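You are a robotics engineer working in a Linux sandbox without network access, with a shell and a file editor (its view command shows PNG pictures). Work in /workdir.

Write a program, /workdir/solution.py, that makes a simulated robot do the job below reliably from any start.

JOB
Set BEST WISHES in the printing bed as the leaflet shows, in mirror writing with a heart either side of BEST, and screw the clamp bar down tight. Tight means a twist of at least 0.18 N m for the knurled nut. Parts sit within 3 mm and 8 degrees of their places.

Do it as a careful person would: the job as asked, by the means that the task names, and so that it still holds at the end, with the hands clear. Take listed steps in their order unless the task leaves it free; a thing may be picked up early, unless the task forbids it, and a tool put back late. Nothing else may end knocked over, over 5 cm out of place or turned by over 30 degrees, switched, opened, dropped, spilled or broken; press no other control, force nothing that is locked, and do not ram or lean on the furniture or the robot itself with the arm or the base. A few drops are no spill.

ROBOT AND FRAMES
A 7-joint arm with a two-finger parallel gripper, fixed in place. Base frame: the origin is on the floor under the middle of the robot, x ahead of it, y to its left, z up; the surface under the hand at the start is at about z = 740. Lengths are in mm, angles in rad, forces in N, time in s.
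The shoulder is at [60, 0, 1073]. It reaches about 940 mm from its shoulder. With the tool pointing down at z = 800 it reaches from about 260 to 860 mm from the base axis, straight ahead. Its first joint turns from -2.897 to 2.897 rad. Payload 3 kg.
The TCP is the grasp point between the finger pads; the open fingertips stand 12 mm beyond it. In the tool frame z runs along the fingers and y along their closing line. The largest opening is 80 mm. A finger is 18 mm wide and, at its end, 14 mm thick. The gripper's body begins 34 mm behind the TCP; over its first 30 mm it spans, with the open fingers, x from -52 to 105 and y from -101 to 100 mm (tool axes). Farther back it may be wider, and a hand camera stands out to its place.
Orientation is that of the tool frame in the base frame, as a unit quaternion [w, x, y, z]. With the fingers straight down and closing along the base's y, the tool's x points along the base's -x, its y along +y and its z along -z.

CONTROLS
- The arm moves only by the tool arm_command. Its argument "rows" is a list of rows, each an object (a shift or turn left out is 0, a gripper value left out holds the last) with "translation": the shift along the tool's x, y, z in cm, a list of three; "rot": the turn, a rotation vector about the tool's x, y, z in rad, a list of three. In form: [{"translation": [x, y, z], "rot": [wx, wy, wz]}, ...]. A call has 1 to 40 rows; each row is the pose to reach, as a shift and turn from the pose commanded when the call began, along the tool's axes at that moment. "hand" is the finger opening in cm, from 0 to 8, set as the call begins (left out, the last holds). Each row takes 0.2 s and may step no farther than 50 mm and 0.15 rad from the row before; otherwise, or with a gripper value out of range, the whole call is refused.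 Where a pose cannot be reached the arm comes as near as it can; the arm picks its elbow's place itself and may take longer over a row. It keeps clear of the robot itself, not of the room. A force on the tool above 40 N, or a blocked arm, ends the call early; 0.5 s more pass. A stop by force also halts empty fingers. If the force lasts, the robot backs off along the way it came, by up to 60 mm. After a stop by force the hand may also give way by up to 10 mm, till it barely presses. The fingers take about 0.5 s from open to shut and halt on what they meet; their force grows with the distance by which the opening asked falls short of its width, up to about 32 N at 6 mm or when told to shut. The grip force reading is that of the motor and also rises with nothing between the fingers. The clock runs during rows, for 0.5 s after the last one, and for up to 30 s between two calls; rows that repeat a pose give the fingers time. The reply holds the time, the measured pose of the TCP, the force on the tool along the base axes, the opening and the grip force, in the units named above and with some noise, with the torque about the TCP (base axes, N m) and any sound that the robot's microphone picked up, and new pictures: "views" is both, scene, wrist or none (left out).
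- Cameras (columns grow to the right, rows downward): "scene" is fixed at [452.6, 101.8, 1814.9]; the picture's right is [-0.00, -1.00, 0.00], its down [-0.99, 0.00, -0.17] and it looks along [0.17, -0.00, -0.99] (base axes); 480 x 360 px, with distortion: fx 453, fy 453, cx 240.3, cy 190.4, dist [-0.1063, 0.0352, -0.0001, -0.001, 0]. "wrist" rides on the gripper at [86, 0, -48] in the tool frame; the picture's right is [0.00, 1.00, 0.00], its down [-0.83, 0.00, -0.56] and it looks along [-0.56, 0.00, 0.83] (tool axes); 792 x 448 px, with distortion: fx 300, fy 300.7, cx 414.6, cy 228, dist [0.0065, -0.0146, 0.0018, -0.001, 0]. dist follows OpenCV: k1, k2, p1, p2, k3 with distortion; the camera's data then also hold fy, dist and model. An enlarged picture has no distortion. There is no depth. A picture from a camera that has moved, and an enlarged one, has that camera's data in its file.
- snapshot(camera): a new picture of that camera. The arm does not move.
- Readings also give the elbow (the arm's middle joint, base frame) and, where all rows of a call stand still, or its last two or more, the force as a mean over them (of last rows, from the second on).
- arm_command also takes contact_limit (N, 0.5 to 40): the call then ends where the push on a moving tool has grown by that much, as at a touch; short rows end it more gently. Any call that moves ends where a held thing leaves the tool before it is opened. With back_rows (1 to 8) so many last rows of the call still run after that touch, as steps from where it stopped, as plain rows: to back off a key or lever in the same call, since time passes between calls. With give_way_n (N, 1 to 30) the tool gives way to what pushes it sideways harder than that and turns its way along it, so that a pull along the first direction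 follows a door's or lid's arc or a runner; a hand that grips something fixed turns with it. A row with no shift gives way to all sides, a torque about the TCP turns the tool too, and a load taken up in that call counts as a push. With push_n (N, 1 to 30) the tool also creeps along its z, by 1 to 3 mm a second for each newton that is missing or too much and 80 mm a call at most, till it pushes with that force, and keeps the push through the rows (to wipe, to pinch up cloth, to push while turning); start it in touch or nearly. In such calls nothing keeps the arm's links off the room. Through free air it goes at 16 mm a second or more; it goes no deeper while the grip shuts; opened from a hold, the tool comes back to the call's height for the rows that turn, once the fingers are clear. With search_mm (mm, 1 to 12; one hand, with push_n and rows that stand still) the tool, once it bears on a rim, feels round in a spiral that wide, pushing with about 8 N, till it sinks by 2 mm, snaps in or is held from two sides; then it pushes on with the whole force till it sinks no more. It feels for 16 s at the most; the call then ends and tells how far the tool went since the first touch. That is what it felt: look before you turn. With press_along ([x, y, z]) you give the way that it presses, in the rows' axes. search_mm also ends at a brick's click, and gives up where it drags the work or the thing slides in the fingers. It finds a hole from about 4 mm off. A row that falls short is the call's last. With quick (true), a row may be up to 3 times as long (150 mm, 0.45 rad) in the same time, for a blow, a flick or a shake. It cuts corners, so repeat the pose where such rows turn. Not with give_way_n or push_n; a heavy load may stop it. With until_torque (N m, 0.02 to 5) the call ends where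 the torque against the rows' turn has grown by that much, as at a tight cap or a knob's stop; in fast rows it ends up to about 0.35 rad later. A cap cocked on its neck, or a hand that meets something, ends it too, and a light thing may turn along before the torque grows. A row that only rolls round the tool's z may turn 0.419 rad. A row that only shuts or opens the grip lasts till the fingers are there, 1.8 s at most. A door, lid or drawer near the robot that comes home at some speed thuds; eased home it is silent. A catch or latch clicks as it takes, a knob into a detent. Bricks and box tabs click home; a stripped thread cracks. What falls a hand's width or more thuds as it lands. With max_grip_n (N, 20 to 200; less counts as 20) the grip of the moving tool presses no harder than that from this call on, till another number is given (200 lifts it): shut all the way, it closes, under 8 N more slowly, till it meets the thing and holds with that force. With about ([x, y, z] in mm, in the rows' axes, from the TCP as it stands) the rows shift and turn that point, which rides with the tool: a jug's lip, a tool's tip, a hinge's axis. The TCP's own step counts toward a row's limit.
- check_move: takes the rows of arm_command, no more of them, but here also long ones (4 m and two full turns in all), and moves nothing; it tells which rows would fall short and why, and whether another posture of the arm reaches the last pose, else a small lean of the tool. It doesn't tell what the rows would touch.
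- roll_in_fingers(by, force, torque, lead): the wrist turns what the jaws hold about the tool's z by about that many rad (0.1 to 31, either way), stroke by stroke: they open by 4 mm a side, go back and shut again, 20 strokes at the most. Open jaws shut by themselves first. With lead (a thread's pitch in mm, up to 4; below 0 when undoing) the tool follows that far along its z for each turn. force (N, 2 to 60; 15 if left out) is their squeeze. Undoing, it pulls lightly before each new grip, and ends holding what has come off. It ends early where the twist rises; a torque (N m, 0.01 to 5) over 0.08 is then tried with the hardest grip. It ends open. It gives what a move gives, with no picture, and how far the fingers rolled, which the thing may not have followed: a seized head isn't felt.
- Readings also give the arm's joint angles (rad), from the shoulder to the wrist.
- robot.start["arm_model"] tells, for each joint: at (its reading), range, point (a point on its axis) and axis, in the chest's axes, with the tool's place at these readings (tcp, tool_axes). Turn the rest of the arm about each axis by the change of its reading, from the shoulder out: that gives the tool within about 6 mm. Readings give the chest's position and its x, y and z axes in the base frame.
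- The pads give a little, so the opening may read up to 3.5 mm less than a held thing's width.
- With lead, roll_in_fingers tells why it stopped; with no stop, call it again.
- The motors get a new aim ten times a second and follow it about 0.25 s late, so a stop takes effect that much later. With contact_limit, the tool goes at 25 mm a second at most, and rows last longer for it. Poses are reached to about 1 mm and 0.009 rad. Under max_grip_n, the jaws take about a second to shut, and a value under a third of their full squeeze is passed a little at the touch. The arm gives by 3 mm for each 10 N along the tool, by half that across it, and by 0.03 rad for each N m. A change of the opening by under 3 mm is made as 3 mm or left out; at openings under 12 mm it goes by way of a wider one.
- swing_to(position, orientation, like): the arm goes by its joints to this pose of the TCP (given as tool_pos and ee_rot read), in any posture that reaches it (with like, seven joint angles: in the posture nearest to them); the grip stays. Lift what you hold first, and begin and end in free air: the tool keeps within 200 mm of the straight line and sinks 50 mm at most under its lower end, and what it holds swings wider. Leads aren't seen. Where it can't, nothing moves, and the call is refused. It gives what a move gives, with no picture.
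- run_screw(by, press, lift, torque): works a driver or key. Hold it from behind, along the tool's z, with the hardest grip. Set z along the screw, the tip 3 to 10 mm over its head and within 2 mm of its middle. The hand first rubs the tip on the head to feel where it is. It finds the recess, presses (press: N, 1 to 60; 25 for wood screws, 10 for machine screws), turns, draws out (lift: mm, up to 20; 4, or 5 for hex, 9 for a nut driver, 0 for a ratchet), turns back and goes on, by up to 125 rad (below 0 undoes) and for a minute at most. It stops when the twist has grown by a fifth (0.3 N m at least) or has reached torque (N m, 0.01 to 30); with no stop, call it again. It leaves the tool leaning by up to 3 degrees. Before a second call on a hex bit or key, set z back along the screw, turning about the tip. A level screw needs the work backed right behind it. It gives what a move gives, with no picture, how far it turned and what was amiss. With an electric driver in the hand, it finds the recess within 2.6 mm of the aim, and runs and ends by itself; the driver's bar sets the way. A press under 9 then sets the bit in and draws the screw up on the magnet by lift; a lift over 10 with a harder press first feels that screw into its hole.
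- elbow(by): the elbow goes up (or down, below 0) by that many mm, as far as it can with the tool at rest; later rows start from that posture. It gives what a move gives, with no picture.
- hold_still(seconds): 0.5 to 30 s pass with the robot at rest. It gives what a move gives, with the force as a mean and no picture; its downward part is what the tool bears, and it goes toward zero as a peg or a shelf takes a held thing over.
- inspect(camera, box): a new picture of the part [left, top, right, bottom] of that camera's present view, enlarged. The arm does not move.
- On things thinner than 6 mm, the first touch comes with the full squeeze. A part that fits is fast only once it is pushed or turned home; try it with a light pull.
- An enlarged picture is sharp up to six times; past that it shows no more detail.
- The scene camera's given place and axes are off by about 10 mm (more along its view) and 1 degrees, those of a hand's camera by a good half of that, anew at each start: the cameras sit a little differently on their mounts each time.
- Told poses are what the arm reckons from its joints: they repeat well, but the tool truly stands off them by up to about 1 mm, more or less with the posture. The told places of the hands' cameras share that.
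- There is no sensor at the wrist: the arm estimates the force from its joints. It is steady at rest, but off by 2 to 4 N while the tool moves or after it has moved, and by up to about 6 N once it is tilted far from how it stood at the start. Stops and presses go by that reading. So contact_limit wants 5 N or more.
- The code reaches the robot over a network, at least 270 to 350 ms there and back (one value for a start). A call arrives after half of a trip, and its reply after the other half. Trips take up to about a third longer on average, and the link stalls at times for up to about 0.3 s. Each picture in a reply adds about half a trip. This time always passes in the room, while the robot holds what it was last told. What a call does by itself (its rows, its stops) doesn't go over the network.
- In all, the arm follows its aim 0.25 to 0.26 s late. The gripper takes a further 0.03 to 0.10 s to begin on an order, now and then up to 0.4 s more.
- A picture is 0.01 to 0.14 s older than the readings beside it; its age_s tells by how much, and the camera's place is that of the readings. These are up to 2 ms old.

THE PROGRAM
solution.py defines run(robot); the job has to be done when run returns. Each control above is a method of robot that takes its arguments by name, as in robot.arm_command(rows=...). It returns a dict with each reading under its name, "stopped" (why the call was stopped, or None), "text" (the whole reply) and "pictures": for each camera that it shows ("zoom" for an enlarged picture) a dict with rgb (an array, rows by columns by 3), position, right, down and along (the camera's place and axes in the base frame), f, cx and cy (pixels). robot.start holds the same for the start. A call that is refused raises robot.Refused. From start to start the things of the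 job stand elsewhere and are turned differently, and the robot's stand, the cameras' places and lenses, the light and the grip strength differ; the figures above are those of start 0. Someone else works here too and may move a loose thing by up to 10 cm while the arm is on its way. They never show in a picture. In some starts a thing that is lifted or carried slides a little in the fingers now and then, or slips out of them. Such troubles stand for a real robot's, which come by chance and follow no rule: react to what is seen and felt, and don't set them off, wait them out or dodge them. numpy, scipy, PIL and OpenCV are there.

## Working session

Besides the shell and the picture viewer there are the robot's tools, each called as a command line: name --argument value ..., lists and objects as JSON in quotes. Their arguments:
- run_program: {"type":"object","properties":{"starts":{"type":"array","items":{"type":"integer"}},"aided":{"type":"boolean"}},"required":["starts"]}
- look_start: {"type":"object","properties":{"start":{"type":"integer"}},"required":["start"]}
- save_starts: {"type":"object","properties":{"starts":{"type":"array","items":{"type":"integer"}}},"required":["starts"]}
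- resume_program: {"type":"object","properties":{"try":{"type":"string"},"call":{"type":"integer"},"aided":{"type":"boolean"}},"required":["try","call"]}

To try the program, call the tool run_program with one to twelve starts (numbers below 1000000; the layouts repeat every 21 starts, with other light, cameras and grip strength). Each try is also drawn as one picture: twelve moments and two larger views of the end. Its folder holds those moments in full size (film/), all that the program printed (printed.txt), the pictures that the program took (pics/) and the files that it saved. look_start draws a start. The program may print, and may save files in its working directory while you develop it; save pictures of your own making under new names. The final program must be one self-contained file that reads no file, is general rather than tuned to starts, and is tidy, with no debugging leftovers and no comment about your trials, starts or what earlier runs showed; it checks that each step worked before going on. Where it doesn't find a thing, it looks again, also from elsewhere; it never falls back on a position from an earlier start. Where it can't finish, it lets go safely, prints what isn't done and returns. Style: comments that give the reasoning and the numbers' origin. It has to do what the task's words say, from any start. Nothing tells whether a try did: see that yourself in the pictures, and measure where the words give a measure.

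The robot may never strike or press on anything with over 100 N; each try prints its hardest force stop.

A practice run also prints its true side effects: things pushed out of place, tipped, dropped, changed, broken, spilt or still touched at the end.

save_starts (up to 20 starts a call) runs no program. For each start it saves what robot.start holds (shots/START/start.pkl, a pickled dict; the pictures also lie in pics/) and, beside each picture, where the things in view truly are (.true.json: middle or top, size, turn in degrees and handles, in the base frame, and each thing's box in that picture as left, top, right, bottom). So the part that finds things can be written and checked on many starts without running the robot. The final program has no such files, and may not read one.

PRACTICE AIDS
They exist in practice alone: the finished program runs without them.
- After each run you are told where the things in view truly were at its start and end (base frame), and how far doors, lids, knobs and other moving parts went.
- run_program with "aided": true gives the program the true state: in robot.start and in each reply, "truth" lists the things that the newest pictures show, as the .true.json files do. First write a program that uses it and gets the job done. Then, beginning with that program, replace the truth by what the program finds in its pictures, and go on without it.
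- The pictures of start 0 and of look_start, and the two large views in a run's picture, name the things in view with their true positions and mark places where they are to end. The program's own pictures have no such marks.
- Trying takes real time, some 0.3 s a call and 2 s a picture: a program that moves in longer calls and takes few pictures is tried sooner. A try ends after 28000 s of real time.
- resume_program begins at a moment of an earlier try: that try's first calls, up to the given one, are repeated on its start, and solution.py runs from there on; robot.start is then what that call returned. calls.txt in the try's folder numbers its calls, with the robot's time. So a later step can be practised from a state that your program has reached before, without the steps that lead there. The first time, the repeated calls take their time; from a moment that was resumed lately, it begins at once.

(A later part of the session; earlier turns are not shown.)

```bash
cd /workdir && cat src/d_arm.py src/e_world.py
```

```text
# ---------------------------------------------------------------------------
# The arm: its kinematics, and moves given as poses in the base frame.
# ---------------------------------------------------------------------------

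DOWN = np.diag([-1.0, 1.0, -1.0])   # fingers down, camera on the side of the robot
JOINT_MARGIN = 0.07                 # rad kept from the end of each joint's range
LEAST_BEND = 0.74                   # the elbow is stretched at 0.47; this keeps 7 mm of reach


def downward(place, angle):
    """The tool's pose with the fingers down, turned by an angle about the vertical."""
    return upright(place, angle) @ pose(axes=DOWN)


class Setback(Exception):
    """A step didn't work; it can be tried again after a new look."""


class Chain:
    """The arm's joints after robot.start["arm_model"], for many postures at once."""

    def __init__(self, start):
        model = start["arm_model"]
        chest = pose(start["chest position"], np.array(start["chest axes"]).T)
        self.at = np.array(model["at"])
        self.low, self.high = np.array(model["range"]).T + [[JOINT_MARGIN], [-JOINT_MARGIN]]
        self.low[3] = LEAST_BEND
        self.points = carry(chest, model["point"])
        self.axes = unit(model["axis"]) @ chest[:3, :3].T
        self.tool = chest @ pose(model["tcp"], squared(np.array(model["tool_axes"]).T))
        self.cross = np.cross(np.eye(3), self.axes[:, None])

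    def forward(self, joints):
        """The tool's poses, and a point on each joint's axis with that axis."""
        angle = (np.atleast_2d(joints) - self.at)[..., None, None]
        links = np.tile(np.eye(4), (len(angle), 7, 1, 1))
        links[..., :3, :3] += (np.sin(angle) * self.cross
                               + (1 - np.cos(angle)) * (self.cross @ self.cross))
        links[..., :3, 3] = self.points - np.einsum("njab,jb->nja", links[..., :3, :3], self.points)
        for j in range(1, 7):
            links[:, j] = links[:, j - 1] @ links[:, j]
        points = np.einsum("njab,jb->nja", links[..., :3, :3], self.points) + links[..., :3, 3]
        axes = np.einsum("njab,jb->nja", links[..., :3, :3], self.axes)
        return links[:, 6] @ self.tool, points, axes

    def step(self, joints, goals, wish):
        """One least-squares step toward the goals, with the spare freedom spent on wish.
        Also gives the error before the step: 300 mm count as much as 1 rad."""
        tools, points, axes = self.forward(joints)
        twist = Rotation.from_matrix(goals[:, :3, :3] @ tools[:, :3, :3].transpose(0, 2, 1))
        error = np.c_[(goals - tools)[:, :3, 3] / 300, twist.as_rotvec()]
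        rates = np.concatenate([np.cross(axes, tools[:, None, :3, 3] - points) / 300, axes], axis=2)
        solver = rates @ np.linalg.inv(rates.transpose(0, 2, 1) @ rates + 1e-4 * np.eye(6))
        move = wish + np.einsum("njk,nk->nj", solver, error - np.einsum("njk,nj->nk", rates, wish))
        move /= np.maximum(np.abs(move).max(axis=1, keepdims=True) / 0.4, 1)
        return joints + move, np.linalg.norm(error, axis=1)

    def solve(self, goals):
        """Postures with the elbow up for these poses, and how strained each is (inf: none)."""
        goals = np.asarray(goals)
        joints = np.tile([0, 0.6, 0, 1.8, 0, 0.8, 0.0], (len(goals), 1))
        joints[:, 0] = np.arctan2(goals[:, 1, 3], goals[:, 0, 3] - self.points[0, 0])
        rest = self.forward(joints)[0][:, :3, :3].transpose(0, 2, 1) @ goals[:, :3, :3]
        roll = np.arctan2(rest[:, 1, 0] - rest[:, 0, 1], rest[:, 0, 0] + rest[:, 1, 1])
        middle = (self.low[6] + self.high[6]) / 2
        joints[:, 6] = wrap(roll - middle) + middle
        for count in range(30):
            wish = 0.5 * (np.maximum(self.low + 0.25 - joints, 0)
                          - np.maximum(joints - self.high + 0.25, 0))
            wish[:, 2] -= 0.25 * joints[:, 2]
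            joints, error = self.step(joints, goals, wish * (count < 24))
            joints = np.clip(joints, self.low, self.high)
        room = np.minimum(joints - self.low, self.high - joints)
        strain = np.maximum(0.3 - room, 0).sum(axis=1) * 3 + 0.3 * np.abs(joints[:, 2])
        return joints, np.where(error < 0.003, strain, np.inf)

    def follow(self, joints, path):
        """The postures along a path of close poses, moving the joints least as the robot does;
        None if a joint would run out of its range."""
        joints, out = np.array([joints], float), []
        low = np.minimum(self.low - 0.04, joints[0] - 0.02)
        high = np.maximum(self.high + 0.04, joints[0] + 0.02)
        for goal in path:
            for _ in range(3):
                joints, error = self.step(joints, goal[None], 0 * joints)
            if error[0] > 0.005 or (joints < low).any() or (joints > high).any():
                return None
            out.append(joints[0])
        return np.array(out)


def between(a, b, reach=45.0, angle=0.135):
    """Poses on the straight way from a to b (b included), at most this far apart; a row may
    step 50 mm and 0.15 rad."""
    twist = turn_vector(b[:3, :3] @ a[:3, :3].T)
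    way = np.r_[b[:3, 3] - a[:3, 3], twist]
    count = max(1, math.ceil(np.linalg.norm(way[:3]) / reach),
                math.ceil(np.linalg.norm(twist) / angle))
    return [nudged(a, way * k / count) for k in range(1, count + 1)]


def through(poses, **pace):
    return [p for a, b in zip(poses, poses[1:]) for p in between(a, b, **pace)]


class Arm:
    """Sends poses as rows. Rows count from the commanded pose, which the robot doesn't tell
    and which its sticking joints miss by up to 1 mm, so a Kalman filter keeps track of it."""

    SCATTER = np.diag([0.5 ** 2] * 3 + [0.004 ** 2] * 3)    # half the task's 1 mm and 0.009 rad

    def __init__(self, robot):
        self.robot = robot
        self.chain = Chain(robot.start)
        self.read(robot.start)
        self.aim, self.doubt = self.tool, self.SCATTER

    def read(self, reply):
        self.reply = reply
        w, x, y, z = reply["ee_rot"]
        self.tool = pose(reply["tool_pos"], Rotation.from_quat([x, y, z, w]).as_matrix())
        self.joints = np.array(reply["joint angles"])
        self.gap = reply["finger_gap"]
        return reply

    def restart(self, reply):
        """After a stop or one of the robot's own motions, the command is the measured pose."""
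        self.read(reply)
        self.aim, self.doubt = self.tool, 3 * self.SCATTER
        return reply

    def run(self, path, **options):
        """Goes through poses that are a row apart. Gives the reason of a stop, or None."""
        path = list(path)
        while path:
            # A call has 40 rows at most, and its turns have to stay under half a circle.
            count = 1
            while count < min(len(path), 40) and apart(self.aim, path[count])[1] < 2.8:
                count += 1
            part, path = path[:count], path[count:]
            steps = [inverse(self.aim) @ goal for goal in part]
            rows = [{"translation": (step[:3, 3] / 10).tolist(), "rot": turn_vector(step).tolist()}
                    for step in steps]
            reply = self.read(self.robot.arm_command(rows=rows, **options))
            if reply["stopped"] or apart(self.tool, part[-1])[0] > 8:
                self.restart(reply)
                return reply["stopped"] or "the arm fell short"
            guarded = "contact_limit" in options or "until_torque" in options
            self.track(part[-1], settled=not (path or guarded))
        return None

    def track(self, goal, settled):
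        """Only a pose measured at the end of a free move tells something of the command."""
        spread = np.eye(6)
        spread[:3, 3:] = np.cross(goal[:3, 3] - self.aim[:3, 3], np.eye(3))
        self.aim = goal
        self.doubt = spread @ self.doubt @ spread.T + 0.01 * self.SCATTER
        if settled:
            gain = self.doubt @ np.linalg.inv(self.doubt + self.SCATTER)
            miss = np.r_[(self.tool - goal)[:3, 3], turn_vector(self.tool[:3, :3] @ goal[:3, :3].T)]
            self.aim = nudged(goal, gain @ miss)
            self.doubt = self.doubt - gain @ self.doubt
# ---------------------------------------------------------------------------
# What is known of the table, and recognising things on it.
# ---------------------------------------------------------------------------

SEEN = 0.38         # a part in a picture scores 0.4 to 0.7; anything else stays under a third


def ratios(colours):
    """Logs of green over red and of green over blue."""
    logs = np.log(colours)
    return logs[..., 1] - logs[..., 0], logs[..., 1] - logs[..., 2]


def green(over_red, over_blue):
    """The mat's colour. Its logs are 0.33 and 0.20, which the light's cast shifts by up to 0.1. The
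    teal shirt beside it is 0.2 bluer, so the line between the two goes by the mat as it shows."""
    tinted = (over_red > 0.18) & (over_blue > 0.03)
    return tinted & (over_blue > np.median(over_blue[tinted]) - 0.12) if tinted.any() else tinted


def blobs(mask, least):
    """The masks of the patches that are at least so many cells wide, the largest first."""
    solid = cv2.morphologyEx(mask.astype(np.uint8), cv2.MORPH_OPEN, np.ones((least, least)))
    _, labels, stats, _ = cv2.connectedComponentsWithStats(solid)
    return [labels == k + 1 for k in np.argsort(-stats[1:, cv2.CC_STAT_AREA])]


def colour_map(views, cells, test):
    """Which cells of a level grid pass a test of their colour in any of the views."""
    passed = np.zeros(cells.shape[:2], bool)
    for view in views:
        shown = view.shows(cells.reshape(-1, 3)).reshape(passed.shape)
        passed[shown] |= test(*ratios(view.pick(view.project(cells))[shown]))
    return passed


def level_grid(xs, ys, height):
    return grid(xs, ys, [height]).reshape(len(xs), len(ys), 3)


def rectangle(points):
    """Frame (x along its length, y away from the robot) and sides of the box round points."""
    middle, sides, angle = cv2.minAreaRect(points[:, :2].astype(np.float32))
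    angle = math.radians(angle if sides[0] > sides[1] else angle + 90)
    frame = upright([*middle, points[0, 2]], angle)
    return (frame if frame[:2, 1] @ middle > 0 else frame @ HALF_TURN), sorted(sides)[::-1]


def find_mat(views, step=5):
    """The frame and sides of the largest green patch within reach, on a grid of that step; or None.
    The bed and the bar may cut the mat in two, so patches that fit within its size are joined."""
    cells = level_grid(np.arange(-300, 1200, step), np.arange(-1100, 1100, step), MAT_TOP)
    mat = np.zeros(cells.shape[:2], bool)
    for patch in blobs(colour_map(views, cells, green), 15 // step):
        fits = np.less(rectangle(cells[mat | patch])[1], 2 * MAT_HALF + 40).all()
        if patch.sum() * step ** 2 > 120 ** 2 and (fits or not mat.any()):
            mat |= patch
    return rectangle(cells[mat]) if mat.any() else None


def all_attitudes(shape):
    """Rotations about 15 degrees apart, without those that a shape's symmetry repeats."""
    heights = np.linspace(1, -1, 170)       # a spiral over the sphere, by the golden angle
    poles = [turn(Z * 2.39996 * k) @ turn(Y * math.acos(h)) for k, h in enumerate(heights)]
    spins = [0] if shape is NUT else np.arange(12) * math.pi / 12
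    return [pole @ turn(Z * spin) for pole in poles for spin in spins]


def centred(shape, middle, axes):
    return pose(middle - axes @ shape.middle, axes)


def distinct(found, count):
    """The first poses of a search that differ in more than their spin by half a turn."""
    kept = []
    for _, frame in found:
        if all(min(apart(frame, other)[1], apart(frame @ HALF_TURN, other)[1]) > 0.35
               for other in kept):
            kept.append(frame)
            if len(kept) == count:
                break
    return kept


def judge(views, shape, frame, trust=0.0):
    """How well the pictures show that shape at that pose, and the part it would be. A block is
    named if no other glyph comes near, and turned round if its glyph agrees better that way by
    more than the share trust."""
    score = support(views, shape, frame)
    if shape is not BLOCK:
        return score, Part(next(name for name in SHAPES if SHAPES[name] is shape), frame)
    errors, (top, sides) = misprint(views, frame)
    best, second = np.argsort(errors.min(axis=1))[:2]
    error = errors[best].min()
    read = (top > 60 or sides > 90) and errors[second].min() > 1.25 * error + 0.004 / len(views)
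    turned = errors[best, 0] > (1 + trust) * errors[best, 1] + trust / 100
    part = Part(list(GLYPHS)[best] if read else None, frame @ HALF_TURN if turned else frame)
    part.dbg = score, error, errors[second].min(), errors[best].max() - error, top, sides  #DEV
    return score - 3 * error, part


def best_of(views, shape, frames):
    """The best (score, part) among some poses of a shape."""
    return max((judge(views, shape, frame) for frame in frames), key=lambda guess: guess[0])


class World:
    """The mat, the leaflet, the loose parts and, as outlines, whatever else lies about."""

    def __init__(self, mat=None):
        self.mat, self.parts, self.cloth, self.strangers = mat, [], [], []

    @property
    def leaflet(self):
        return self.mat @ LEAFLET_ON_MAT

    @property
    def seated(self):
        return [part for part in self.parts if part.seat]

    def named(self, name):
        return [part for part in self.parts if part.name == name and not part.seat]

    def small_ones(self):
        """The middles of the blocks and nuts."""
        return [part.middle for part in self.parts if part.shape in (BLOCK, NUT)]

    def off_mat(self, points):
        """How far beyond the mat's edges points lie; below 0 within them."""
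        return (abs(carry(inverse(self.mat), points)[..., :2]) - MAT_HALF).max(axis=-1)

    def floor(self, points, margin=0.0):
        """Height of the mat or the table under points; margin widens the mat."""
        return np.where(self.off_mat(points) < margin, MAT_TOP, MAT_TOP - MAT_THICK)

    def has_room(self, part, slack):
        """Whether a part at its pose keeps out of the floor and the other parts, within slack mm.
        A nut is too thin for that test to tell it from a known one; their middles do."""
        points = carry(part.frame, np.vstack([part.shape.wire, part.shape.middle]))
        new = all(math.dist(part.middle, middle) > 12 for middle in self.small_ones())
        return new and self.clearance(points).min() > -slack

    def clearance(self, points):
        """How far each point keeps from the floor and all that is known to stand on it."""
        rooms = [solid.distance(carry(inverse(frame), points)) for solid, frame in self.covers()]
        return np.min([*rooms, points[:, 2] - self.floor(points, margin=-5)], axis=0)

    def covers(self, *but):
        return [(LEAFLET, self.leaflet)] + [(p.solid, p.frame) for p in self.parts if p not in but]

    def obstacles(self, *but):
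        """Points on everything that stands on the table. The cloth counts as 40 mm high, and a
        thing that wasn't recognised as a cube that would hold a block."""
        points = [carry(part.frame, part.solid.wire) for part in self.parts if part not in but]
        points += [place + grid(*[(-18, -6, 6, 18)] * 3) for place in self.strangers]
        points += [patch[::3] + Z * 27 for patch in self.cloth]
        return np.vstack([carry(self.mat, MAT.wire[MAT.wire[:, 2] > -1]), *points])

    def on_mat(self, *but):
        """Those of the obstacles' points that lie above the mat's top."""
        points = self.obstacles(*but)
        return points[points[:, 2] > MAT_TOP + 1]

    def from_walls(self, points):
        """How far the points keep from the leaflet, and from the wall that it leans on, less the
        3 mm by which their place may be off."""
        points = carry(inverse(self.leaflet), points)
        return min(LEAFLET.distance(points).min(), LEAFLET_DEEP - points[:, 1].max()) - 3

    def shift(self, part, frame):
        """Notes a part's new pose; what sits in the bed goes along with it."""
        if part.shape is BED:
            for rider in self.seated:
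                rider.frame = frame @ inverse(part.frame) @ rider.frame
        part.frame = frame

    # --- finding the large things ---

    def map_cloth(self, views):
        """The folded shirt beside the mat: green or teal patches off the mat."""
        cells = carry(self.mat, level_grid(np.arange(-750, 750, 5), np.arange(-420, 330, 5), 5))
        teal = colour_map(views, cells, lambda red, blue: (red > 0.08) & (blue > -0.2))
        off = self.off_mat(cells) >= 15
        self.cloth = [cells[patch] for patch in blobs(teal & off, 3) if patch.sum() > 60]

    def find_bed(self, view):
        """The bed anywhere on or beside the mat, with its y away from the robot."""
        view, found = view.but([(LEAFLET, self.leaflet)]), []
        for x in (-330, -110, 110, 330):
            frames = [self.mat @ upright((x, -40, 0), a) for a in span(-1.55, 1.55, 0.07)]
            found += search(view, BED, frames, 170, 2.5, -Z)[:1]
        return max(found, key=lambda entry: entry[0])

    def find_bar(self, views):
        """Where the largest blue patch lies, and along which way; or None. The bar's logs are
        0.44 and -0.51, and it covers 580 cells."""
        cells = carry(self.mat, level_grid(np.arange(-650, 650, 4), np.arange(-480, 330, 4), 3))
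        views = [view.but([(LEAFLET, self.leaflet)]) for view in views]
        mask = colour_map(views, cells, lambda red, blue: (red > 0.25) & (blue < -0.25))
        patches = blobs(mask, 3)
        return rectangle(cells[patches[0]])[0] if patches and patches[0].sum() > 150 else None

    # --- finding the small things ---

    def beyond_known(self, view):
        """The view without the edges of known things. Of the flat ones only the edges are left
        out, as something may lie on them. Edges amid green are shadows on the mat."""
        mask = np.zeros(view.image.shape[:2], np.uint8)

        def fill(points):
            if (carry(inverse(view.camera), points)[:, 2] > 5).all():
                hull = cv2.convexHull(view.project(points).astype(np.int32))
                cv2.fillConvexPoly(mask, hull, 1)

        over_red, over_blue = ratios(view.blurred(0))
        wood = cv2.dilate(np.uint8(over_blue - over_red > 0.3), np.ones((13, 13)))
        for shape, frame in [(MAT, self.mat)] + self.covers():
            if shape in (MAT, BED, BAR):    # the bed is grey: where wood shows, a block hides it
                for column, row in visible_edges(view, shape, frame, 1.0)[1].astype(int):
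                    mask[row, column] |= shape is not BED or not wood[row, column]
            elif shape is LEAFLET:
                widened = shape.corners[:, None] + grid((-4, 4), (-4, 4), [0])
                fill(carry(frame, widened.reshape(-1, 3)))
            else:
                fill(carry(frame, shape.corners))
        for patch in self.cloth:
            rim = patch[cv2.convexHull(patch[:, :2].astype(np.float32), returnPoints=False)[:, 0]]
            fill((rim[:, None] + grid((-15, 15), (-15, 15), (-13, 25))).reshape(-1, 3))
        coarse = view.rays()[::4, ::4]
        far = view.eye + 3 * (coarse.reshape(-1, 3) - view.eye)
        hand = ~view.shows(far, border=-9).reshape(coarse.shape[:2])
        mask |= cv2.dilate(cv2.resize(hand.astype(np.uint8), mask.shape[::-1]), np.ones((15, 15)))
        width = int(4 * view.mat_scale) | 1
        bare = cv2.erode(green(over_red, over_blue).astype(np.uint8), np.ones((7, 7)))
        view = view.but(self.covers())
        view.heeded = np.float32(1 - (cv2.dilate(mask, np.ones((width, width))) | bare))
        return view

    def unexplained(self, view):
        """Places where the view shows something unknown: on the mat, or on the table up to 170 mm
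        beside it, 240 mm before it and back to the wall."""
        places = spots(self.beyond_known(view), MAT_TOP + 15)
        x, y, _ = carry(inverse(self.mat), places).T
        return places[(abs(x) < 600) & (y > -410) & (y < 300)]

    def unexplained_near(self, view, place, reach, shown):
        """Those within reach of a place, from a cutting that shows so much round it."""
        places = self.unexplained(view.aimed(place, shown, 0.7))
        return [other for other in places if math.dist(other, place) < reach]

    def busiest(self, views, cells):
        """The three cells, a block's length apart, at which all views show most that is unknown.
        The middle of a part lies 7 to 20 mm off whatever it rests on."""
        cells, total = cells[abs(self.clearance(cells) - 13) < 10], 0
        for view in views:
            busy = busyness(self.beyond_known(view))
            rows, columns = view.project(cells)[:, ::-1].astype(int).T
            pixels = np.ravel_multi_index((rows, columns), busy.shape, mode="clip")
            total += np.sqrt(busy.take(pixels).clip(0))     # so that no one view decides
        for _ in range(3):
            best = cells[total.argmax()]
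            yield best
            total[np.linalg.norm((cells - best)[:, :2], axis=1) < 30] = 0

    def refit(self, views, shape, frame, reach):
        """The fit near a pose. One picture tells little of the distance, so a part that lies flat
        on the floor within the errors of a fit (3 mm for a block, 4.5 for the bar) is held to that,
        and any other to about the height and the tilt that it had."""
        up = np.round(frame[2, :3])
        tilt = np.cross(frame[:3, :3] @ up, Z)
        flat = centred(shape, carry(frame, shape.middle), turn(tilt) @ frame[:3, :3])
        low = flat[2, 3] if up[2] > 0 else carry(flat, shape.corners)[:, 2].min()
        drop = low - self.floor(carry(flat, shape.middle))
        lies_flat = abs(up).sum() == 1 and np.linalg.norm(tilt) * shape.radius < 2.2
        if lies_flat and abs(drop) < 2.7 + shape.radius / 60:
            known = loose((9, 9, 0.15), (0.003, 0.003, 0.3))
            return fit(views, shape, shifted(flat, -drop * Z), reach, known)
        return fit(views, shape, frame, reach, loose((5, 5, 0.7), 0.05))

    def standing_at(self, view, place):
        """The block or nut that stands upright on the floor near the place, or None."""
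        view, guesses = view.but(self.covers()), []
        for shape, angles, count in (BLOCK, np.arange(24) * math.pi / 24, 2), (NUT, [0], 1):
            middle = view.on_level(view.project(place), self.floor(place) + shape.middle[2])
            frames = [centred(shape, middle, turn(Z * angle)) for angle in angles]
            for frame in distinct(search(view, shape, frames, 14, 1.0, -Z), count):
                frame[2, 3] = self.floor(frame[:3, 3])
                guesses.append(judge([view], shape, self.refit([view], shape, frame, 2)))
        # What stands on the bed or the bar fits nearly as well sunk into it; a small slack tells.
        return self.likeliest(guesses, SEEN, 1.5)

    def lying_at(self, views, place):
        """The block or nut near the place, in any attitude and at any height, or None."""
        covered, guesses = [view.but(self.covers()) for view in views], []
        for shape, count in (BLOCK, 12), (NUT, 6):
            frames = [centred(shape, place, axes) for axes in all_attitudes(shape)]
            for frame in distinct(search_space(views, shape, frames, 24, 1.3), count):
                guesses.append(judge(covered, shape, fit(covered, shape, frame, 3, loose(5, 0.2))))
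        note("   lying", place, ["%.2f%s" % (s, "" if self.has_room(p, 4) else "x") for s, p in sorted(guesses, key=lambda g: -g[0])[:4]])  #DEV
        # The best of thousands of poses has to do better than a single fit.
        part = self.likeliest(guesses, SEEN + 0.04, 4)
        if part:
            part.frame = self.refit(covered, part.shape, part.frame, 2)
            note("    ->", part.name, part.middle, part.frame[2, :3])  #DEV
        return part

    def likeliest(self, guesses, least, slack):
        """Of (score, part) guesses, the best part that scores enough and has room, or None."""
        ranked = sorted(guesses, key=lambda guess: -guess[0])
        return next((part for score, part in ranked
                     if score > least and self.has_room(part, slack)), None)
```

```bash
cd /workdir && cat src/f_plan.py
```

```text
# ---------------------------------------------------------------------------
# Planning: how to grip a part, where to set it down, and the way there.
# ---------------------------------------------------------------------------

MOST_LEAN = 1.1     # rad from upright; beyond it the hand's body meets the table
HOVER = 42.0        # this far above its seat, a block is 10 mm over the seated ones

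STANDING, LYING = [np.eye(3)], [turn(Y * side * math.pi / 2) for side in (1, -1)]

# hold is the tool's pose in the part's frame; opening is the gap at which the fingers come and
# go; a part can be set in the bed only with a final grip. A pinch has no width of its own.
Grip = collections.namedtuple("Grip", "hold width opening cost final")
Target = collections.namedtuple("Target", "frame cost rest")    # let go at frame, it ends at rest
WIDER = 10.0        # on the mat the fingers open this much more, so that a part can settle


def grips_across(closing, anchor, width, cost, depths, final, asides=(0,), spare=9.0):
    """Grips that close along an axis through the anchor, from all round that axis. The TCP stays
    depth short of the anchor and so much aside of it; short and straight is best."""
    first = X if abs(closing[2]) > 0.5 else -Z
    for side, step, depth, aside in itertools.product((1, -1), range(48), depths, asides):
        along = turn(closing * step * math.pi / 24) @ first
        axes = np.c_[np.cross(side * closing, along), side * closing, along]
        yield Grip(pose(anchor - depth * along + aside * axes[:, 0], axes), width, width + spare,
                   cost + 0.05 * depth + 0.08 * abs(aside), final(step, depth))


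@functools.cache
def grips_of(shape):
    """The grips in which only the pads touch the part, and with 50 mm² or more."""
    if shape is BLOCK:
        # Closing axis, height, width, cost. In the bed, only the printed sides lie free.
        kinds = ((Y, 21.5, 18, 0), (X, 21.5, 16, 0.3), (Y, 5, 26, 1.2), (Z, 16, 32, 1.5))
        grips = [grip for axis, height, width, cost in kinds
                 for grip in grips_across(axis, Z * height, width, cost, (3.5, 7, 10.5, 14),
                                          lambda *_: cost == 0, (-8, -4, 0, 4, 8))]
    elif shape is NUT:      # it is screwed about the tool's z, so that has to be its axis
        grips = [grip for k in range(12)
                 for grip in grips_across(level(k * math.pi / 12), Z * 9, 26.2, 0, (5.5, 8.5, 11),
                                          lambda step, depth: step == 0 and depth < 6)]
    else:                   # between the rows, the fingers can open by 2.3 mm a side
        grips = list(grips_across(Y, Z * 12, 11.3, 0, (6.8,), lambda *_: True, spare=4.7))
    hand = functools.cache(lambda gap: hand_shape(gap, NOMINAL_CAMERA))
    pad = grid(np.arange(-8, 9, 2), [0], np.arange(-7, 12, 2))     # a point for each 4 mm²
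    least = 1.5 if shape is BAR else 2.4    # the bar's plate lies 1.8 mm under the fingertips
    return [grip for grip in grips
            if hand(grip.width + 5).distance(carry(inverse(grip.hold), shape.wire)).min() > least
            and np.sum(shape.distance(carry(grip.hold, pad + Y * (grip.width / 2 - 1))) < 0) > 12]


def pinches(part):
    """Grips about level across a part as it lies, whichever way it is turned. They hold it in no
    known pose, but well enough to fetch it out of a corner: both pads meet it near its widest,
    3 mm or more from their rims."""
    grips, points = [], carry(part.frame, part.shape.wire) - part.middle
    yaws = heading(part.frame[:3, 1]) + np.arange(24) * math.pi / 12
    for yaw, lean, skew in grid(yaws, span(-0.75, 0.75, 0.0625), (0, -0.13, 0.13)):
        axes = turn(Z * yaw) @ turn(X * skew) @ turn(Y * lean) @ DOWN
        x, y, z = (points @ axes).T
        askew = math.acos(min(abs(axes[:, 1] @ part.frame[:3, :3]).max(), 1))
        for depth, aside in grid((7, 10.5, 13.5), (-4, 0, 4)) if np.ptp(y) < 60 else ():
            met = y[(abs(x - aside) < 6) & (z + depth < 9)]
            if len(met) and np.ptp(met) > np.ptp(y) - 4:
                tool = pose(part.middle + axes @ (aside, (y.min() + y.max()) / 2, -depth), axes)
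                cost = 0.08 * (depth + abs(aside)) + 3 * askew
                grips.append(Grip(inverse(part.frame) @ tool, None, np.ptp(y) + 7, cost, False))
    return grips


def leans(tools):
    return np.arccos(np.clip(-tools[..., 2, 2], -1, 1))


def above(tool, height=HOVER):
    """The pose from which the tool comes down: as upright a way as runs along the pads."""
    return shifted(tool, height * unit(Z - tool[2, 1] * tool[:3, 1]))


class Planner:
    """Judges poses and ways of the hand against what is known of the table."""

    def __init__(self, chain, world, camera):
        self.chain, self.world = chain, world
        self.hand = functools.cache(lambda gap: hand_shape(gap, camera))
        self.whim, self.dice = 0.0, np.random.default_rng(0)    # chance costs, to get out of a rut

    def gauge(self, *but):
        """A function that tells how much room the hand has at a pose, in mm, leaving some parts
        out. A load is given as points in the tool's frame."""
        world, points = self.world, self.world.obstacles(*but)
        broad = [(part.solid, inverse(part.frame)) for part in world.parts
                 if part.shape in (BED, BAR) and part not in but]

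        def room(tool, gap, load=np.zeros((0, 3))):
            hand = self.hand(round(gap))
            corners = carry(tool, hand.corners)
            # The floor's height is sure, so 1 mm over it is worth 3 mm beside anything else.
            rooms = [3 * (corners[:, 2] - world.floor(corners)).min() - 3]
            if rooms[0] > 0:
                near = carry(inverse(tool), points)
                near = near[(abs(near[:, :2]) < 135).all(axis=1) & (near[:, 2] < 40)]
                rooms += [hand.distance(near).min(initial=30),
                          world.from_walls(carry(tool, np.vstack([hand.wire, load])))]
                rooms += [solid.distance(carry(back, corners)).min() for solid, back in broad]
            return min(rooms)

        return room

    def links_clear(self, joints):
        """Whether the forearm and the wrist, as balls of 70 mm radius, keep off the room."""
        points = self.chain.forward(joints)[1]
        balls = np.stack([(points[:, 3] + points[:, 4]) / 2, points[:, 4]], axis=1)
        return np.array([min(self.world.from_walls(ball), ball[:, 2].min() - MAT_TOP) > 70
                         for ball in balls])

    def efforts(self, room, tools, gaps, least=2.0):
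        """A cost for each pose: tight room and joints near their ends add to it; inf: can't be."""
        rooms = np.array([room(tool, gap) for tool, gap in zip(tools, gaps)])
        costs = np.where(rooms < least, np.inf, 0.2 * np.maximum(7 - rooms, 0))
        free = np.isfinite(costs)
        if free.any():
            joints, strains = self.chain.solve(np.asarray(tools)[free])
            costs[free] += np.where(self.links_clear(joints), strains, np.inf)
        return costs

    def moves(self, part, source, grips, targets):
        """Yields (grip, target) for taking the part from source (None: it is in the hand) to each
        of the targets that it can get to, the easiest first. There are many pairs, so they are
        tested only as they come up."""
        if not grips or not targets:
            return
        room, holds = self.gauge(part), np.array([grip.hold for grip in grips])
        gaps = np.array([grip.opening for grip in grips])
        ends = np.array([target.frame for target in targets])[None] @ holds[:, None]
        costs = np.where(leans(ends) < MOST_LEAN, 1.5 * leans(ends) ** 2, np.inf)
        costs += np.add.outer([grip.cost for grip in grips], [target.cost for target in targets])
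        costs += self.whim * np.add.outer(*map(self.dice.random, costs.shape))
        if source is not None:
            starts = source @ holds
            likely = np.isfinite(costs).any(axis=1) & (leans(starts) < MOST_LEAN)
            costs[~likely] = np.inf
            least = 2.0 if grips[0].width else 0.2      # a pinch is the last resort
            costs[likely] += (1.5 * leans(starts[likely]) ** 2
                              + self.efforts(room, starts[likely], gaps[likely], least))[:, None]
            alike = np.einsum("gab,gtab->gt", starts[:, :3, :3], ends[..., :3, :3])
            costs -= 0.03 * alike       # of equal moves, the one that turns least
        order = np.argsort(costs, axis=None)[:min(np.isfinite(costs).sum(), 4000)]
        ready, done = [], set()
        for first in range(0, len(order) + 64, 64):
            chunk = np.unravel_index(order[first:first + 64], costs.shape)
            while ready and ready[0][0] <= costs[chunk].min(initial=np.inf):
                _, g, t = heapq.heappop(ready)
                if t not in done:
                    done.add(t)
                    yield grips[g], targets[t]
            opened = gaps[chunk[0]] + (0 if targets[0].rest is None else WIDER)
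            totals = costs[chunk] + self.efforts(room, ends[chunk], opened, least=0.8)
            for total, g, t in zip(totals, *chunk):
                if np.isfinite(total) and room(ends[g, t], (grips[g].width or gaps[g]) - 1) > 0.5:
                    heapq.heappush(ready, (total, g, t))

    def free_spots(self, part):
        """Three places on the mat, with costs: best with 80 mm of room round them, and 490 to
        670 mm from the base, where the arm can lean the hand most ways."""
        world = self.world
        spots = carry(world.mat, grid(span(-390, 390, 20), span(-135, 135, 20), [0]))
        points = world.on_mat(part)[::4]
        room = np.linalg.norm(spots[:, None, :2] - points[:, :2], axis=2).min(axis=1)
        costs = (np.maximum(80 - room, 0) / 30 + np.linalg.norm(spots - part.middle, axis=1) / 2000
                 + np.maximum(abs(np.linalg.norm(spots[:, :2], axis=1) - 580) - 90, 0) / 100)
        for _ in range(3):
            best = costs.argmin()
            yield spots[best], costs[best]
            costs[np.linalg.norm(spots - spots[best], axis=1) < 90] = np.inf

    def stops(self, part, rests):
        """Targets on the mat at which the part can be let go in one of these attitudes and gripped
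        anew. A block rights itself from 0.76 rad about its x and 0.53 about its y (its foot's half
        width over the height of its centre of mass), so it may be let go at half of that."""
        points, targets, tilts = self.world.on_mat(part), [], [0 * X]
        if part.shape is BLOCK and rests is STANDING:
            tilts += [side * tilt for side in (-1, 1)
                      for tilt in (0.2 * X, 0.4 * X, 0.14 * Y, 0.28 * Y)]

        def set_down(spot, axes):
            frame = centred(part.shape, spot, axes)
            return shifted(frame, Z * (MAT_TOP - carry(frame, part.shape.corners)[:, 2].min()))

        for spot, cost in self.free_spots(part):
            near = points[np.linalg.norm(points - spot, axis=1) < 140]
            for axes, k in itertools.product(rests, range(12)):
                axes = turn(Z * k * math.pi / 6) @ axes
                rest = set_down(spot, axes)
                if part.solid.distance(carry(inverse(rest), near)).min(initial=99) > 12:
                    targets += [Target(set_down(spot, axes @ turn(tilt)),
                                       cost + 2 * np.linalg.norm(tilt), rest) for tilt in tilts]
        return targets

    def first_move(self, part, source, goals, grips, later, stops=(STANDING, LYING)):
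        """The first (grip, target) toward the goals, or None: straight there, or else by a stop
        on the mat in the first of these attitudes, or by a stop in the next one before that.
        After a stop, the later grips are used."""
        for move in self.moves(part, source, [grip for grip in grips if grip.final], goals):
            return move
        for count, rests in enumerate(stops):
            moves = self.moves(part, source, grips, self.stops(part, rests))
            for grip, target in itertools.islice(moves, 8):
                if self.first_move(part, target.rest, goals, later, later, stops[:count]):
                    return grip, target
        return None

    def plan(self, part, goals, boldness, direct):
        """The first move of a part toward the goals; unless direct, it ends on the mat. At boldness
        0 the hand is to be nearly upright in the bed; at 1 it may lean there; at 2 the fingers come
        only 2.5 mm off the part; at 3 a pinch takes it to a free place as it lies."""
        grips = [grip._replace(final=grip.final and (boldness > 0 or leans(grip.hold) < 0.45))
                 for grip in grips_of(part.shape)]
        if boldness < 3:
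            firsts = [grip._replace(final=grip.final and direct,
                                    opening=min(grip.opening, grip.width + (9, 9, 5)[boldness]))
                      for grip in grips]
            return self.first_move(part, part.frame, goals, firsts, grips)
        moves = self.moves(part, part.frame, pinches(part), self.stops(part, [part.frame[:3, :3]]))
        return next((move for move in itertools.islice(moves, 12)
                     if self.first_move(part, move[1].rest, goals, grips, grips)), None)

    def way_out(self, part):
        """For a part that no grip fits: the pose at which the shut fingertips touch its top, and a
        slide of 35 mm from there into the open; or None."""
        world, corners, found = self.world, part.corners, []
        points = world.on_mat(part)
        points = points[points[:, 2] > corners[:, 2].min() + 2]
        for way in map(level, np.arange(16) * math.pi / 8):
            frames = [shifted(part.frame, mm * way) for mm in (5, 15, 25, 35)]
            rooms = [min(part.solid.distance(carry(inverse(frame), points)).min(initial=20),
                         world.from_walls(carry(frame, part.solid.corners))) for frame in frames]
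            place = np.r_[(part.middle + 4 * way)[:2], corners[:, 2].max() + 12]
            tools = [downward(place, angle) for angle in np.arange(12) * math.pi / 6]
            tools += [shifted(tool, 35 * way) for tool in tools]
            costs = self.efforts(self.gauge(part), tools, [0] * 24, least=1).reshape(2, 12).sum(axis=0)
            cost = costs.min() - sum(rooms) / 4 + max(world.off_mat(frames[-1][:3, 3]), 0) / 4
            found.append((cost, tools[costs.argmin()], 35 * way))
        cost, *move = min(found, key=lambda entry: entry[0])
        return move if np.isfinite(cost) else None

    def hardship(self, bed):
        """How awkward a bed at that pose is: the upright hand has to reach the far corner pockets
        and the studs, and to turn right round over the studs, best 12 mm clear of the leaflet."""
        def hands(place, count):
            return [bed @ downward(place, 2 * math.pi * k / count) for k in range(count)]

        corners = [hands((side * 2.5 * PITCH, ROW, 33), 2) for side in (-1, 1)]
        studs = [hands((side * STUD, 0, 37), 12) for side in (-1, 1)]
        room = min(self.world.from_walls(carry(tool, self.hand(40).wire))
                   for tools in corners + studs for tool in tools)
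        strains = self.chain.solve([*corners[0], *corners[1], *studs[0][::6], *studs[1][::6]])[1]
        strain = strains.reshape(4, 2).min(axis=1).max()
        return max(strain, (12 - room) / 10) if room > 1 else np.inf

    def better_place(self, bed):
        """A handier pose to which the bed can slide on the mat, or None. It stays well within the
        5 cm and 30 degrees that the task allows."""
        world, found = self.world, []
        points = world.on_mat(bed, *world.seated)
        for x, y, angle in grid(range(-30, 31, 15), range(-40, 11, 10), (-0.2, 0, 0.2)):
            step, distance = np.r_[world.mat[:3, :3] @ (x, y, 0), 0, 0, angle], math.hypot(x, y)
            halfway, goal = nudged(bed.frame, step / 2), nudged(bed.frame, step)
            room = min(BED.distance(carry(inverse(frame), points)).min(initial=9)
                       for frame in (halfway, goal))
            if distance < 43 and room > 4 and world.off_mat(carry(goal, BED.corners)).max() < 0:
                found.append((self.hardship(goal) + distance / 50 + 2 * abs(angle), goal))
        cost, frame = min(found, key=lambda entry: entry[0], default=(np.inf, None))
        return frame if cost < self.hardship(bed.frame) else None

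    def route(self, start, joints, goal, gap, load=None):
        """Poses a row apart from start to goal, over all that lies about; or None. The tool turns
        as it would if the joints went straight to their ends, which keeps them in range. Its place
        goes straight, or on a bow toward the robot where reach or the leaflet ask for that."""
        ends, strains = self.chain.solve([goal])
        if not np.isfinite(strains[0]):
            return None
        part, hold = load or (None, None)
        held = carry(inverse(hold), part.solid.corners) if load else np.zeros((0, 3))
        room, body = self.gauge(part), np.vstack([self.hand(round(gap)).corners, held])
        least = min(10, room(start, gap, held) - 1, room(goal, gap, held) - 1)
        safe = self.world.obstacles(part)[:, 2].max() + 10
        count = 3 + int(max(abs(ends[0] - joints).max() / 0.12, apart(start, goal)[0] / 40))
        tools = self.chain.forward(np.linspace(joints, ends[0], count))[0]
        tools[0], tools[-1] = start, goal
        for bow, lift in sorted(itertools.product((0, 50, 120, 220), (0, 70, 180)), key=sum):
            way = []
            for share, tool in zip(np.linspace(0, 1, count), tools):
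                place = start[:3, 3] + share * (goal - start)[:3, 3]
                place -= bow * math.sin(math.pi * share) ** 0.7 * level(heading(place))
                place[2] = max(place[2], safe + lift - (body @ tool[2, :3]).min())
                way.append(pose(place, tool[:3, :3]))
            path = through([start, *way, goal])
            if all(room(tool, gap, held) > least for tool in path):
                postures = self.chain.follow(joints, path)
                if postures is not None and self.links_clear(postures).all():
                    return path
        return None
```

```bash
cd /workdir && cat src/g_work.py
```

```text
# ---------------------------------------------------------------------------
# Moving about, looking, and finding out where things are.
# ---------------------------------------------------------------------------

WIDE = 80.0         # the fingers' full opening, at which they hide least


def around(place, reach):
    return place + grid((-reach, reach), (-reach, reach), (-15, 15))


def patch_of(frame, half_x, half_y, height):
    """The corners of a level rectangle about a frame's origin."""
    return carry(frame, grid((-half_x, half_x), (-half_y, half_y), [height]))


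def aloof(place, others, distance):
    return all(math.dist(place[:2], other[:2]) > distance for other in others)


class Looker:
    """Takes the hand safely from pose to pose, and keeps the world up to date with its camera."""

    def __init__(self, robot):
        self.robot, self.arm, self.mount, self.world = robot, Arm(robot), Mount(), World()
        self.lens = robot.start["pictures"]["wrist"]
        self.told = inverse(self.arm.tool) @ View.of(self.lens, self.mount).told
        self.planner = Planner(self.arm.chain, self.world, self.told)
        self.bed, self.mistakes = None, []      # places where a part was taken to be, and wasn't
        self.amiss = []                         # parts that were seated, but no longer show so
        self.load, self.grip = None, None       # the part in the fingers, and how they hold it

    # --- moving ---

    def go(self, path, gap=None, **options):
        """Runs a path, with the fingers set to gap mm. Gives the reason of a stop, or None."""
        stop = self.arm.run(path, **options, **({} if gap is None else {"hand": gap / 10}))
        note("   stop", stop[:75], self.arm.reply["force"]) if stop and "torque grew" not in stop else None  #DEV
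        if self.load:
            self.load.frame = self.arm.tool @ inverse(self.grip.hold)
            if "left the tool" in (stop or "") or self.arm.gap < (self.grip.width or 12) - 5:
                name, self.load = self.load.name, None
                raise Setback(f"the {name} has left the fingers")
        return stop

    def level_elbow(self):
        """The elbow sinks sideways as the hand turns; raised, it gives the planned postures."""
        arm = self.arm
        if abs(arm.joints[2]) > 0.4:
            was = arm.joints[2]  #DEV
            planned = arm.chain.solve([arm.aim])[0][0]
            now, best = arm.chain.forward([arm.joints, planned])[1][:, 3, 2]
            if best > now + 5:
                arm.restart(self.robot.elbow(by=0.9 * (best - now)))
            note("   elbow %.2f -> %.2f" % (was, arm.joints[2]), round(best - now), arm.reply["stopped"]) if abs(arm.joints[2]) > 0.6 else None  #DEV

    def travel(self, goal, gap=None):
        """Goes to a pose over all that lies about, if need be by way of one nearer to the robot."""
        distance, angle = apart(self.arm.aim, goal)
        if distance < 15 and angle < 0.2:
            path = between(self.arm.aim, goal)
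        else:
            self.level_elbow()
            path = self.way_to(goal, gap)
        if path is None:
            toward = heading(goal[:3, 3])
            halfway = self.way_to(downward(480 * level(toward) + Z * (MAT_TOP + 220), toward), gap)
            note("   detour", halfway is not None)  #DEV
            if halfway and not self.go(halfway, gap):
                self.level_elbow()
                path = self.way_to(goal, gap)
        stop = self.go(path, gap) if path else "there is no free way"
        if stop:
            raise Setback(f"the hand didn't get to {goal[:3, 3].round()}: {stop}")

    def way_to(self, goal, gap):
        load = self.load and (self.load, self.grip.hold)
        return self.planner.route(self.arm.aim, self.arm.joints, goal, gap or self.arm.gap, load)

    # --- looking ---

    def picture(self, points):
        """An enlarged picture of the part of the hand camera's view that holds the points.
        It is sharp up to six times, so it spans a sixth of the view or more."""
        lens, size = self.lens, np.array(self.lens["rgb"].shape[1::-1])
        seen = carry(inverse(self.arm.tool @ self.told @ self.mount.shift), points)
        pixels = seen[:, :2] / np.maximum(seen[:, 2:], 20) * lens["f"] + (lens["cx"], lens["cy"])
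        low, high = pixels.min(axis=0).clip(0, size), pixels.max(axis=0).clip(0, size)
        sides = size * np.clip(((high - low) / size).max(), 0.17, 1)
        corner = ((low + high - sides) / 2).clip(0, size - sides)
        edges = [int(edge) for edge in (*corner, *(corner + sides))]
        picture = self.robot.inspect(camera="wrist", box=edges)["pictures"]["zoom"]
        view = View.of(picture, self.mount)
        self.arm.tool = view.told @ inverse(self.told)
        if self.load:
            self.load.frame = self.arm.tool @ inverse(self.grip.hold)
        return view.but([(hand_shape(self.arm.gap + 2), self.arm.tool)])    # the pads give

    def look(self, points, distance, azimuth, slant, low=0.15):
        """A picture of the points from that distance, looking along the azimuth and slant rad off
        the vertical, or as nearly so as the arm can. They show low rad below the picture's middle,
        out of the fingers' way."""
        middle, camera = points.mean(axis=0), self.told @ self.mount.shift
        tilt = math.acos(camera[2, 2])
        changes = sorted(grid((0, -0.4, 0.4, -0.8, 0.8), (0, 0.15, -0.15, 0.3, -0.3, 0.5)),
                         key=lambda change: abs(change) @ (1, 2))
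        tools, back = [], inverse(self.world.leaflet)
        for way, lean in np.array(changes) + (azimuth, slant):
            axes = turn(Z * way) @ turn(-Y * (lean + low - tilt)) @ DOWN
            eye = middle - distance * (level(way) * math.sin(lean) - Z * math.cos(lean))
            if LEAFLET.cast(carry(back, eye), carry(back, middle[None]))[0][0] > 0.98:
                tools.append(pose(eye - axes @ camera[:3, 3], axes))
        room = self.planner.gauge(self.load)
        easy = self.planner.efforts(room, tools, [WIDE] * len(tools), least=20) < 1.5
        if not easy.any():
            raise Setback(f"there is no view of {middle.round()}")
        self.travel(tools[easy.argmax()], None if self.load else WIDE)
        return self.picture(points)

    def look_round(self, points, distance):
        """Yields pictures of the points from up to four sides."""
        for turned in (0.3, -1.3, 1.7, 3.0):
            with contextlib.suppress(Setback):
                yield self.look(points, distance, heading(points.mean(axis=0)) + turned, 0.5)

    @property
    def ahead(self):
        """The azimuth from the mat's near edge to its far one."""
        return heading(self.world.mat[:3, 1])

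    def overview(self, turned=0.0):
        """A picture of the whole mat and its surroundings."""
        return self.look(patch_of(self.world.mat, 560, 260, 0), 480, self.ahead + turned, 0.45)

    # --- the mat, the bed and the camera's mount ---

    def get_bearings(self):
        """Finds the mat, which tells where the leaflet stands, and then the bed."""
        world, pictures = self.world, self.robot.start["pictures"]
        found = find_mat([View.of(picture, self.mount) for picture in pictures.values()])
        for azimuth in (0, 0.8, -0.8, 1.6, -1.6):
            if not found:       # from this height the hand clears the leaflet, wherever that stands
                goal = downward(430 * level(azimuth) + Z * 1150, azimuth)
                self.go(between(self.arm.aim, goal), WIDE, views="wrist")
                found = find_mat([View.of(self.arm.reply["pictures"]["wrist"], self.mount)])
        if not found:
            raise Setback("the mat is nowhere to be seen")
        world.mat, views = found[0], []
        for turned in (0, 0.5, -0.5):
            views.append(self.overview(turned))
            world.mat, sides = find_mat(views) or found
            if np.allclose(sides, 2 * MAT_HALF, atol=40) and self.calibrate(views[-1]):
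                self.planner = Planner(self.arm.chain, world, self.told @ self.mount.shift)
                world.mat, sides = find_mat(views, 2) or found
                note("mat", world.mat[:3, 3], np.degrees(self.ahead), sides)  #DEV
                return
        raise Setback("the printing bed is nowhere to be seen")

    def sight_bed(self, frame):
        """Pictures of the bed from five sides, and where its corners lie in each of them. While
        the mount isn't known, it may seem 30 mm aside, 10 mm higher or lower, and turned."""
        views, corners = [], []
        guesses = [nudged(frame, (0, 0, rise, 0, 0, angle))
                   for rise, angle in grid((-10, 0, 10), (-0.03, 0, 0.03))]
        for turned, slant, low in ((0, 0.55, 0.25), (-1.5, 0.35, 0.15), (0, 0.1, 0.2),
                                   (1.5, 0.6, 0.15), (2.6, 0.2, 0.25)):
            try:
                points = patch_of(frame, 125, 70, PLATE)
                view = self.look(points, 290, self.ahead + turned, slant, low)
            except Setback:
                continue
            alone = fit([view], BED, search(view, BED, guesses, 30, 1.5)[0][1], 6, loose(20, 0.03))
            if support([view], BED, alone) > SEEN:
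                views.append(view)
                corners.append(view.project(carry(alone, BED.corners)))
        return views, corners

    def calibrate(self, overview):
        """Finds the bed and the camera's mount together, and tells whether that worked: pictures
        from all round agree on one bed, flat on the mat, only with the mount as it truly is."""
        self.mount.shift = np.eye(4)
        rough = self.world.find_bed(overview)[1]
        rough = fit([overview], BED, rough, 6, loose((20, 20, 8), (0.01, 0.01, 0.2)))
        views, corners = self.sight_bed(rough)
        if len(views) < 4:
            return False

        def misses(unknown):
            self.mount.shift = nudged(np.eye(4), unknown[:6])
            points = carry(upright((*unknown[6:8], MAT_TOP), unknown[8]), BED.corners)
            return np.ravel([view.project(points) - seen for view, seen in zip(views, corners)])

        first = [*[0] * 6, *rough[:2, 3], heading(rough[:3, 0])]
        best = least_squares(misses, first, loss="soft_l1", x_scale="jac").x
        self.mount.shift = nudged(np.eye(4), best[:6])
        frame = fit(views, BED, upright((*best[6:8], MAT_TOP), best[8]), 2,
                    loose((9, 9, 0.3), (0.002, 0.002, 0.1)), calibrate=True)
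        note("calibrated", np.array([support([view], BED, frame) for view in views]), frame[:3, 3], difference(self.mount.shift, np.eye(4)) * [1, 1, 1, 1e3, 1e3, 1e3])  #DEV
        if min(support([view], BED, frame) for view in views) > SEEN:
            self.bed = Part("bed", frame)
            self.world.parts = [self.bed]
        return self.bed is not None

    def follow_bed(self, view, frame, reach):
        """Fits the bed near a pose, and tells whether it is there. Its pockets repeat, so a fit
        that strays beyond reach can't be trusted."""
        world, bed, was = self.world, self.bed, self.bed.frame
        world.shift(bed, frame)
        view = view.but(world.covers(bed))
        found = world.refit([view], BED, frame, reach)
        score = support([view], BED, found)
        there = score > SEEN and apart(found, frame)[0] < reach
        note("   bed %.2f" % score, (inverse(was) @ found)[:3, 3], "%.1f deg" % np.degrees(turn_vector(inverse(was) @ found)[2]), "" if there else "LOST")  #DEV
        world.shift(bed, found if there else was)
        return there

    def locate_bed(self):
        """Finds the bed where it last was, or else anew; gives a close picture of it."""
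        frame = self.bed.frame
        for attempt, turned in enumerate((0, 0, 0.6, -0.6)):
            if attempt:
                frame = self.world.find_bed(self.overview(turned))[1]
                frame = frame if frame[:3, 0] @ self.bed.frame[:3, 0] > 0 else frame @ HALF_TURN
            view = self.look(patch_of(frame, 135, 80, 20), 270, self.ahead + turned, 0.3, 0.25)
            guesses = [nudged(frame, (0, 0, 0, 0, 0, angle)) for angle in span(-0.12, 0.12, 0.015)]
            hidden = view.but([(self.load.solid, self.load.frame)] if self.load else [])
            if self.follow_bed(view, search(hidden, BED, guesses, 30, 1.2, -Z)[0][1], 4):
                return view
        raise Setback("the printing bed can't be found")

    # --- the loose parts ---

    def survey(self, turned, needed):
        """Finds the loose parts anew, from twelve pictures that overlap. While one of the needed
        names is missing, what these leave unexplained gets a close look, from the mat outward, and
        then the bed does."""
        world, views, examined = self.world, [], []

        def missing():
            return any(len(world.named(name)) < needed.count(name) for name in needed)

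        for row, y in enumerate((-270, -65, 140)):
            for x in (-390, -130, 130, 390)[::(-1) ** row]:
                points = patch_of(world.mat @ pose((x, y, 0)), 195, 125, 10)
                try:
                    views.append(self.look(points, 380, self.ahead + turned, 0.15, 0.22))
                except Setback as setback:
                    print(f"Setback: {setback}")
        world.strangers = []
        world.map_cloth(views)
        if "bar" in needed:
            self.locate_bar(views)
        for view in views:
            places = world.unexplained(view)
            self.notice(view, [place for place in places if aloof(place, self.mistakes, 20)])
        places = [place for view in views for place in world.unexplained(view)
                  if not self.over_bed(place)]
        for place in sorted(places, key=lambda place: max(world.off_mat(place), 0)):
            if missing() and aloof(place, examined, 25) and aloof(place, world.small_ones(), 15):
                examined.append(place)
                self.examine(place)
        if missing():
            self.search_bed()
        note("found", " ".join("%s(%.0f,%.0f)" % (part.name, *part.middle[:2]) for part in world.parts if not part.seat), "strangers", np.array(world.strangers))  #DEV

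    def over_bed(self, place):
        return (abs(carry(inverse(self.bed.frame), place)) < BED.corners.max(axis=0))[:2].all()

    def notice(self, view, places):
        """Adds the parts that stand upright at these places, in full view."""
        world = self.world
        for place in places:
            if view.shows(around(place, 20)).all() and aloof(place, world.small_ones(), 20):
                part = None if self.over_bed(place) else world.standing_at(view, place)
                if part and part.name:
                    world.parts.append(part)

    def locate_bar(self, views):
        """The bar may lie aslant over the mat's edge or on other things. Pictures are added from
        side after side, till they agree on a pose."""
        rough, closer = self.world.find_bar(views), []
        tilts = grid(span(-0.6, 0.6, 0.15), span(-0.225, 0.225, 0.075), (-0.05, 0, 0.05))
        for view in self.look_round(patch_of(rough, 130, 55, 8), 295) if rough is not None else ():
            closer.append(view.but([(LEAFLET, self.world.leaflet)]))
            if len(closer) > 1:
                frames = [rough @ pose(10 * Z, turn(tilt)) for tilt in tilts]
                found = search_space(closer, BAR, frames, 40, 2)[:3]
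                frames = [fit(closer, BAR, frame, 6, loose(9, 0.3)) for _, frame in found]
                score, part = best_of(closer, BAR, frames)
                note("bar %.2f" % score, part.middle, part.frame[2, :3])  #DEV
                if score > 0.5:
                    self.world.parts.append(part)
                    return

    def examine(self, place):
        """Close looks at something that a survey couldn't explain. The first tells whether it is
        nothing, or stands upright; together with the others it shows what lies there."""
        world, views = self.world, []
        for view in self.look_round(around(place, 55), 215):
            if not views:
                near, count = world.unexplained_near(view, place, 35, 50), len(world.parts)
                self.notice(view, near)
                note("  examine", place, len(near), [p.name for p in world.parts[count:]])  #DEV
                if not near or len(world.parts) > count:
                    return
            views.append(view)
        if len(views) > 1:
            cells = place + grid(*[span(-24, 24, 4)] * 3)
            part = world.lying_at(views, next(world.busiest(views, cells)))
            if part:
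                return world.parts.append(part)
        if BED.distance(carry(inverse(self.bed.frame), place[None]))[0] > 25:
            world.strangers.append(place)

    def search_bed(self):
        """Finds what has fallen on the bed. Seated parts that show amiss may just be hidden by it,
        so they are taken to be there at first; if nothing is found, they are looked for."""
        world, frame = self.world, self.bed.frame
        views = list(self.look_round(patch_of(frame, 125, 70, 20), 250))
        cells = carry(frame, grid(span(-125, 125, 4), span(-70, 70, 4), span(8, 56, 4)))
        known, found = world.parts, None
        if len(views) > 1:
            world.parts = known + self.amiss
            for place in world.busiest(views, cells):
                found = found or world.lying_at(views, place)
            world.parts = known
            for part in self.amiss:
                found = found or world.lying_at(views, part.middle)
        if found:
            world.parts.append(found)
```

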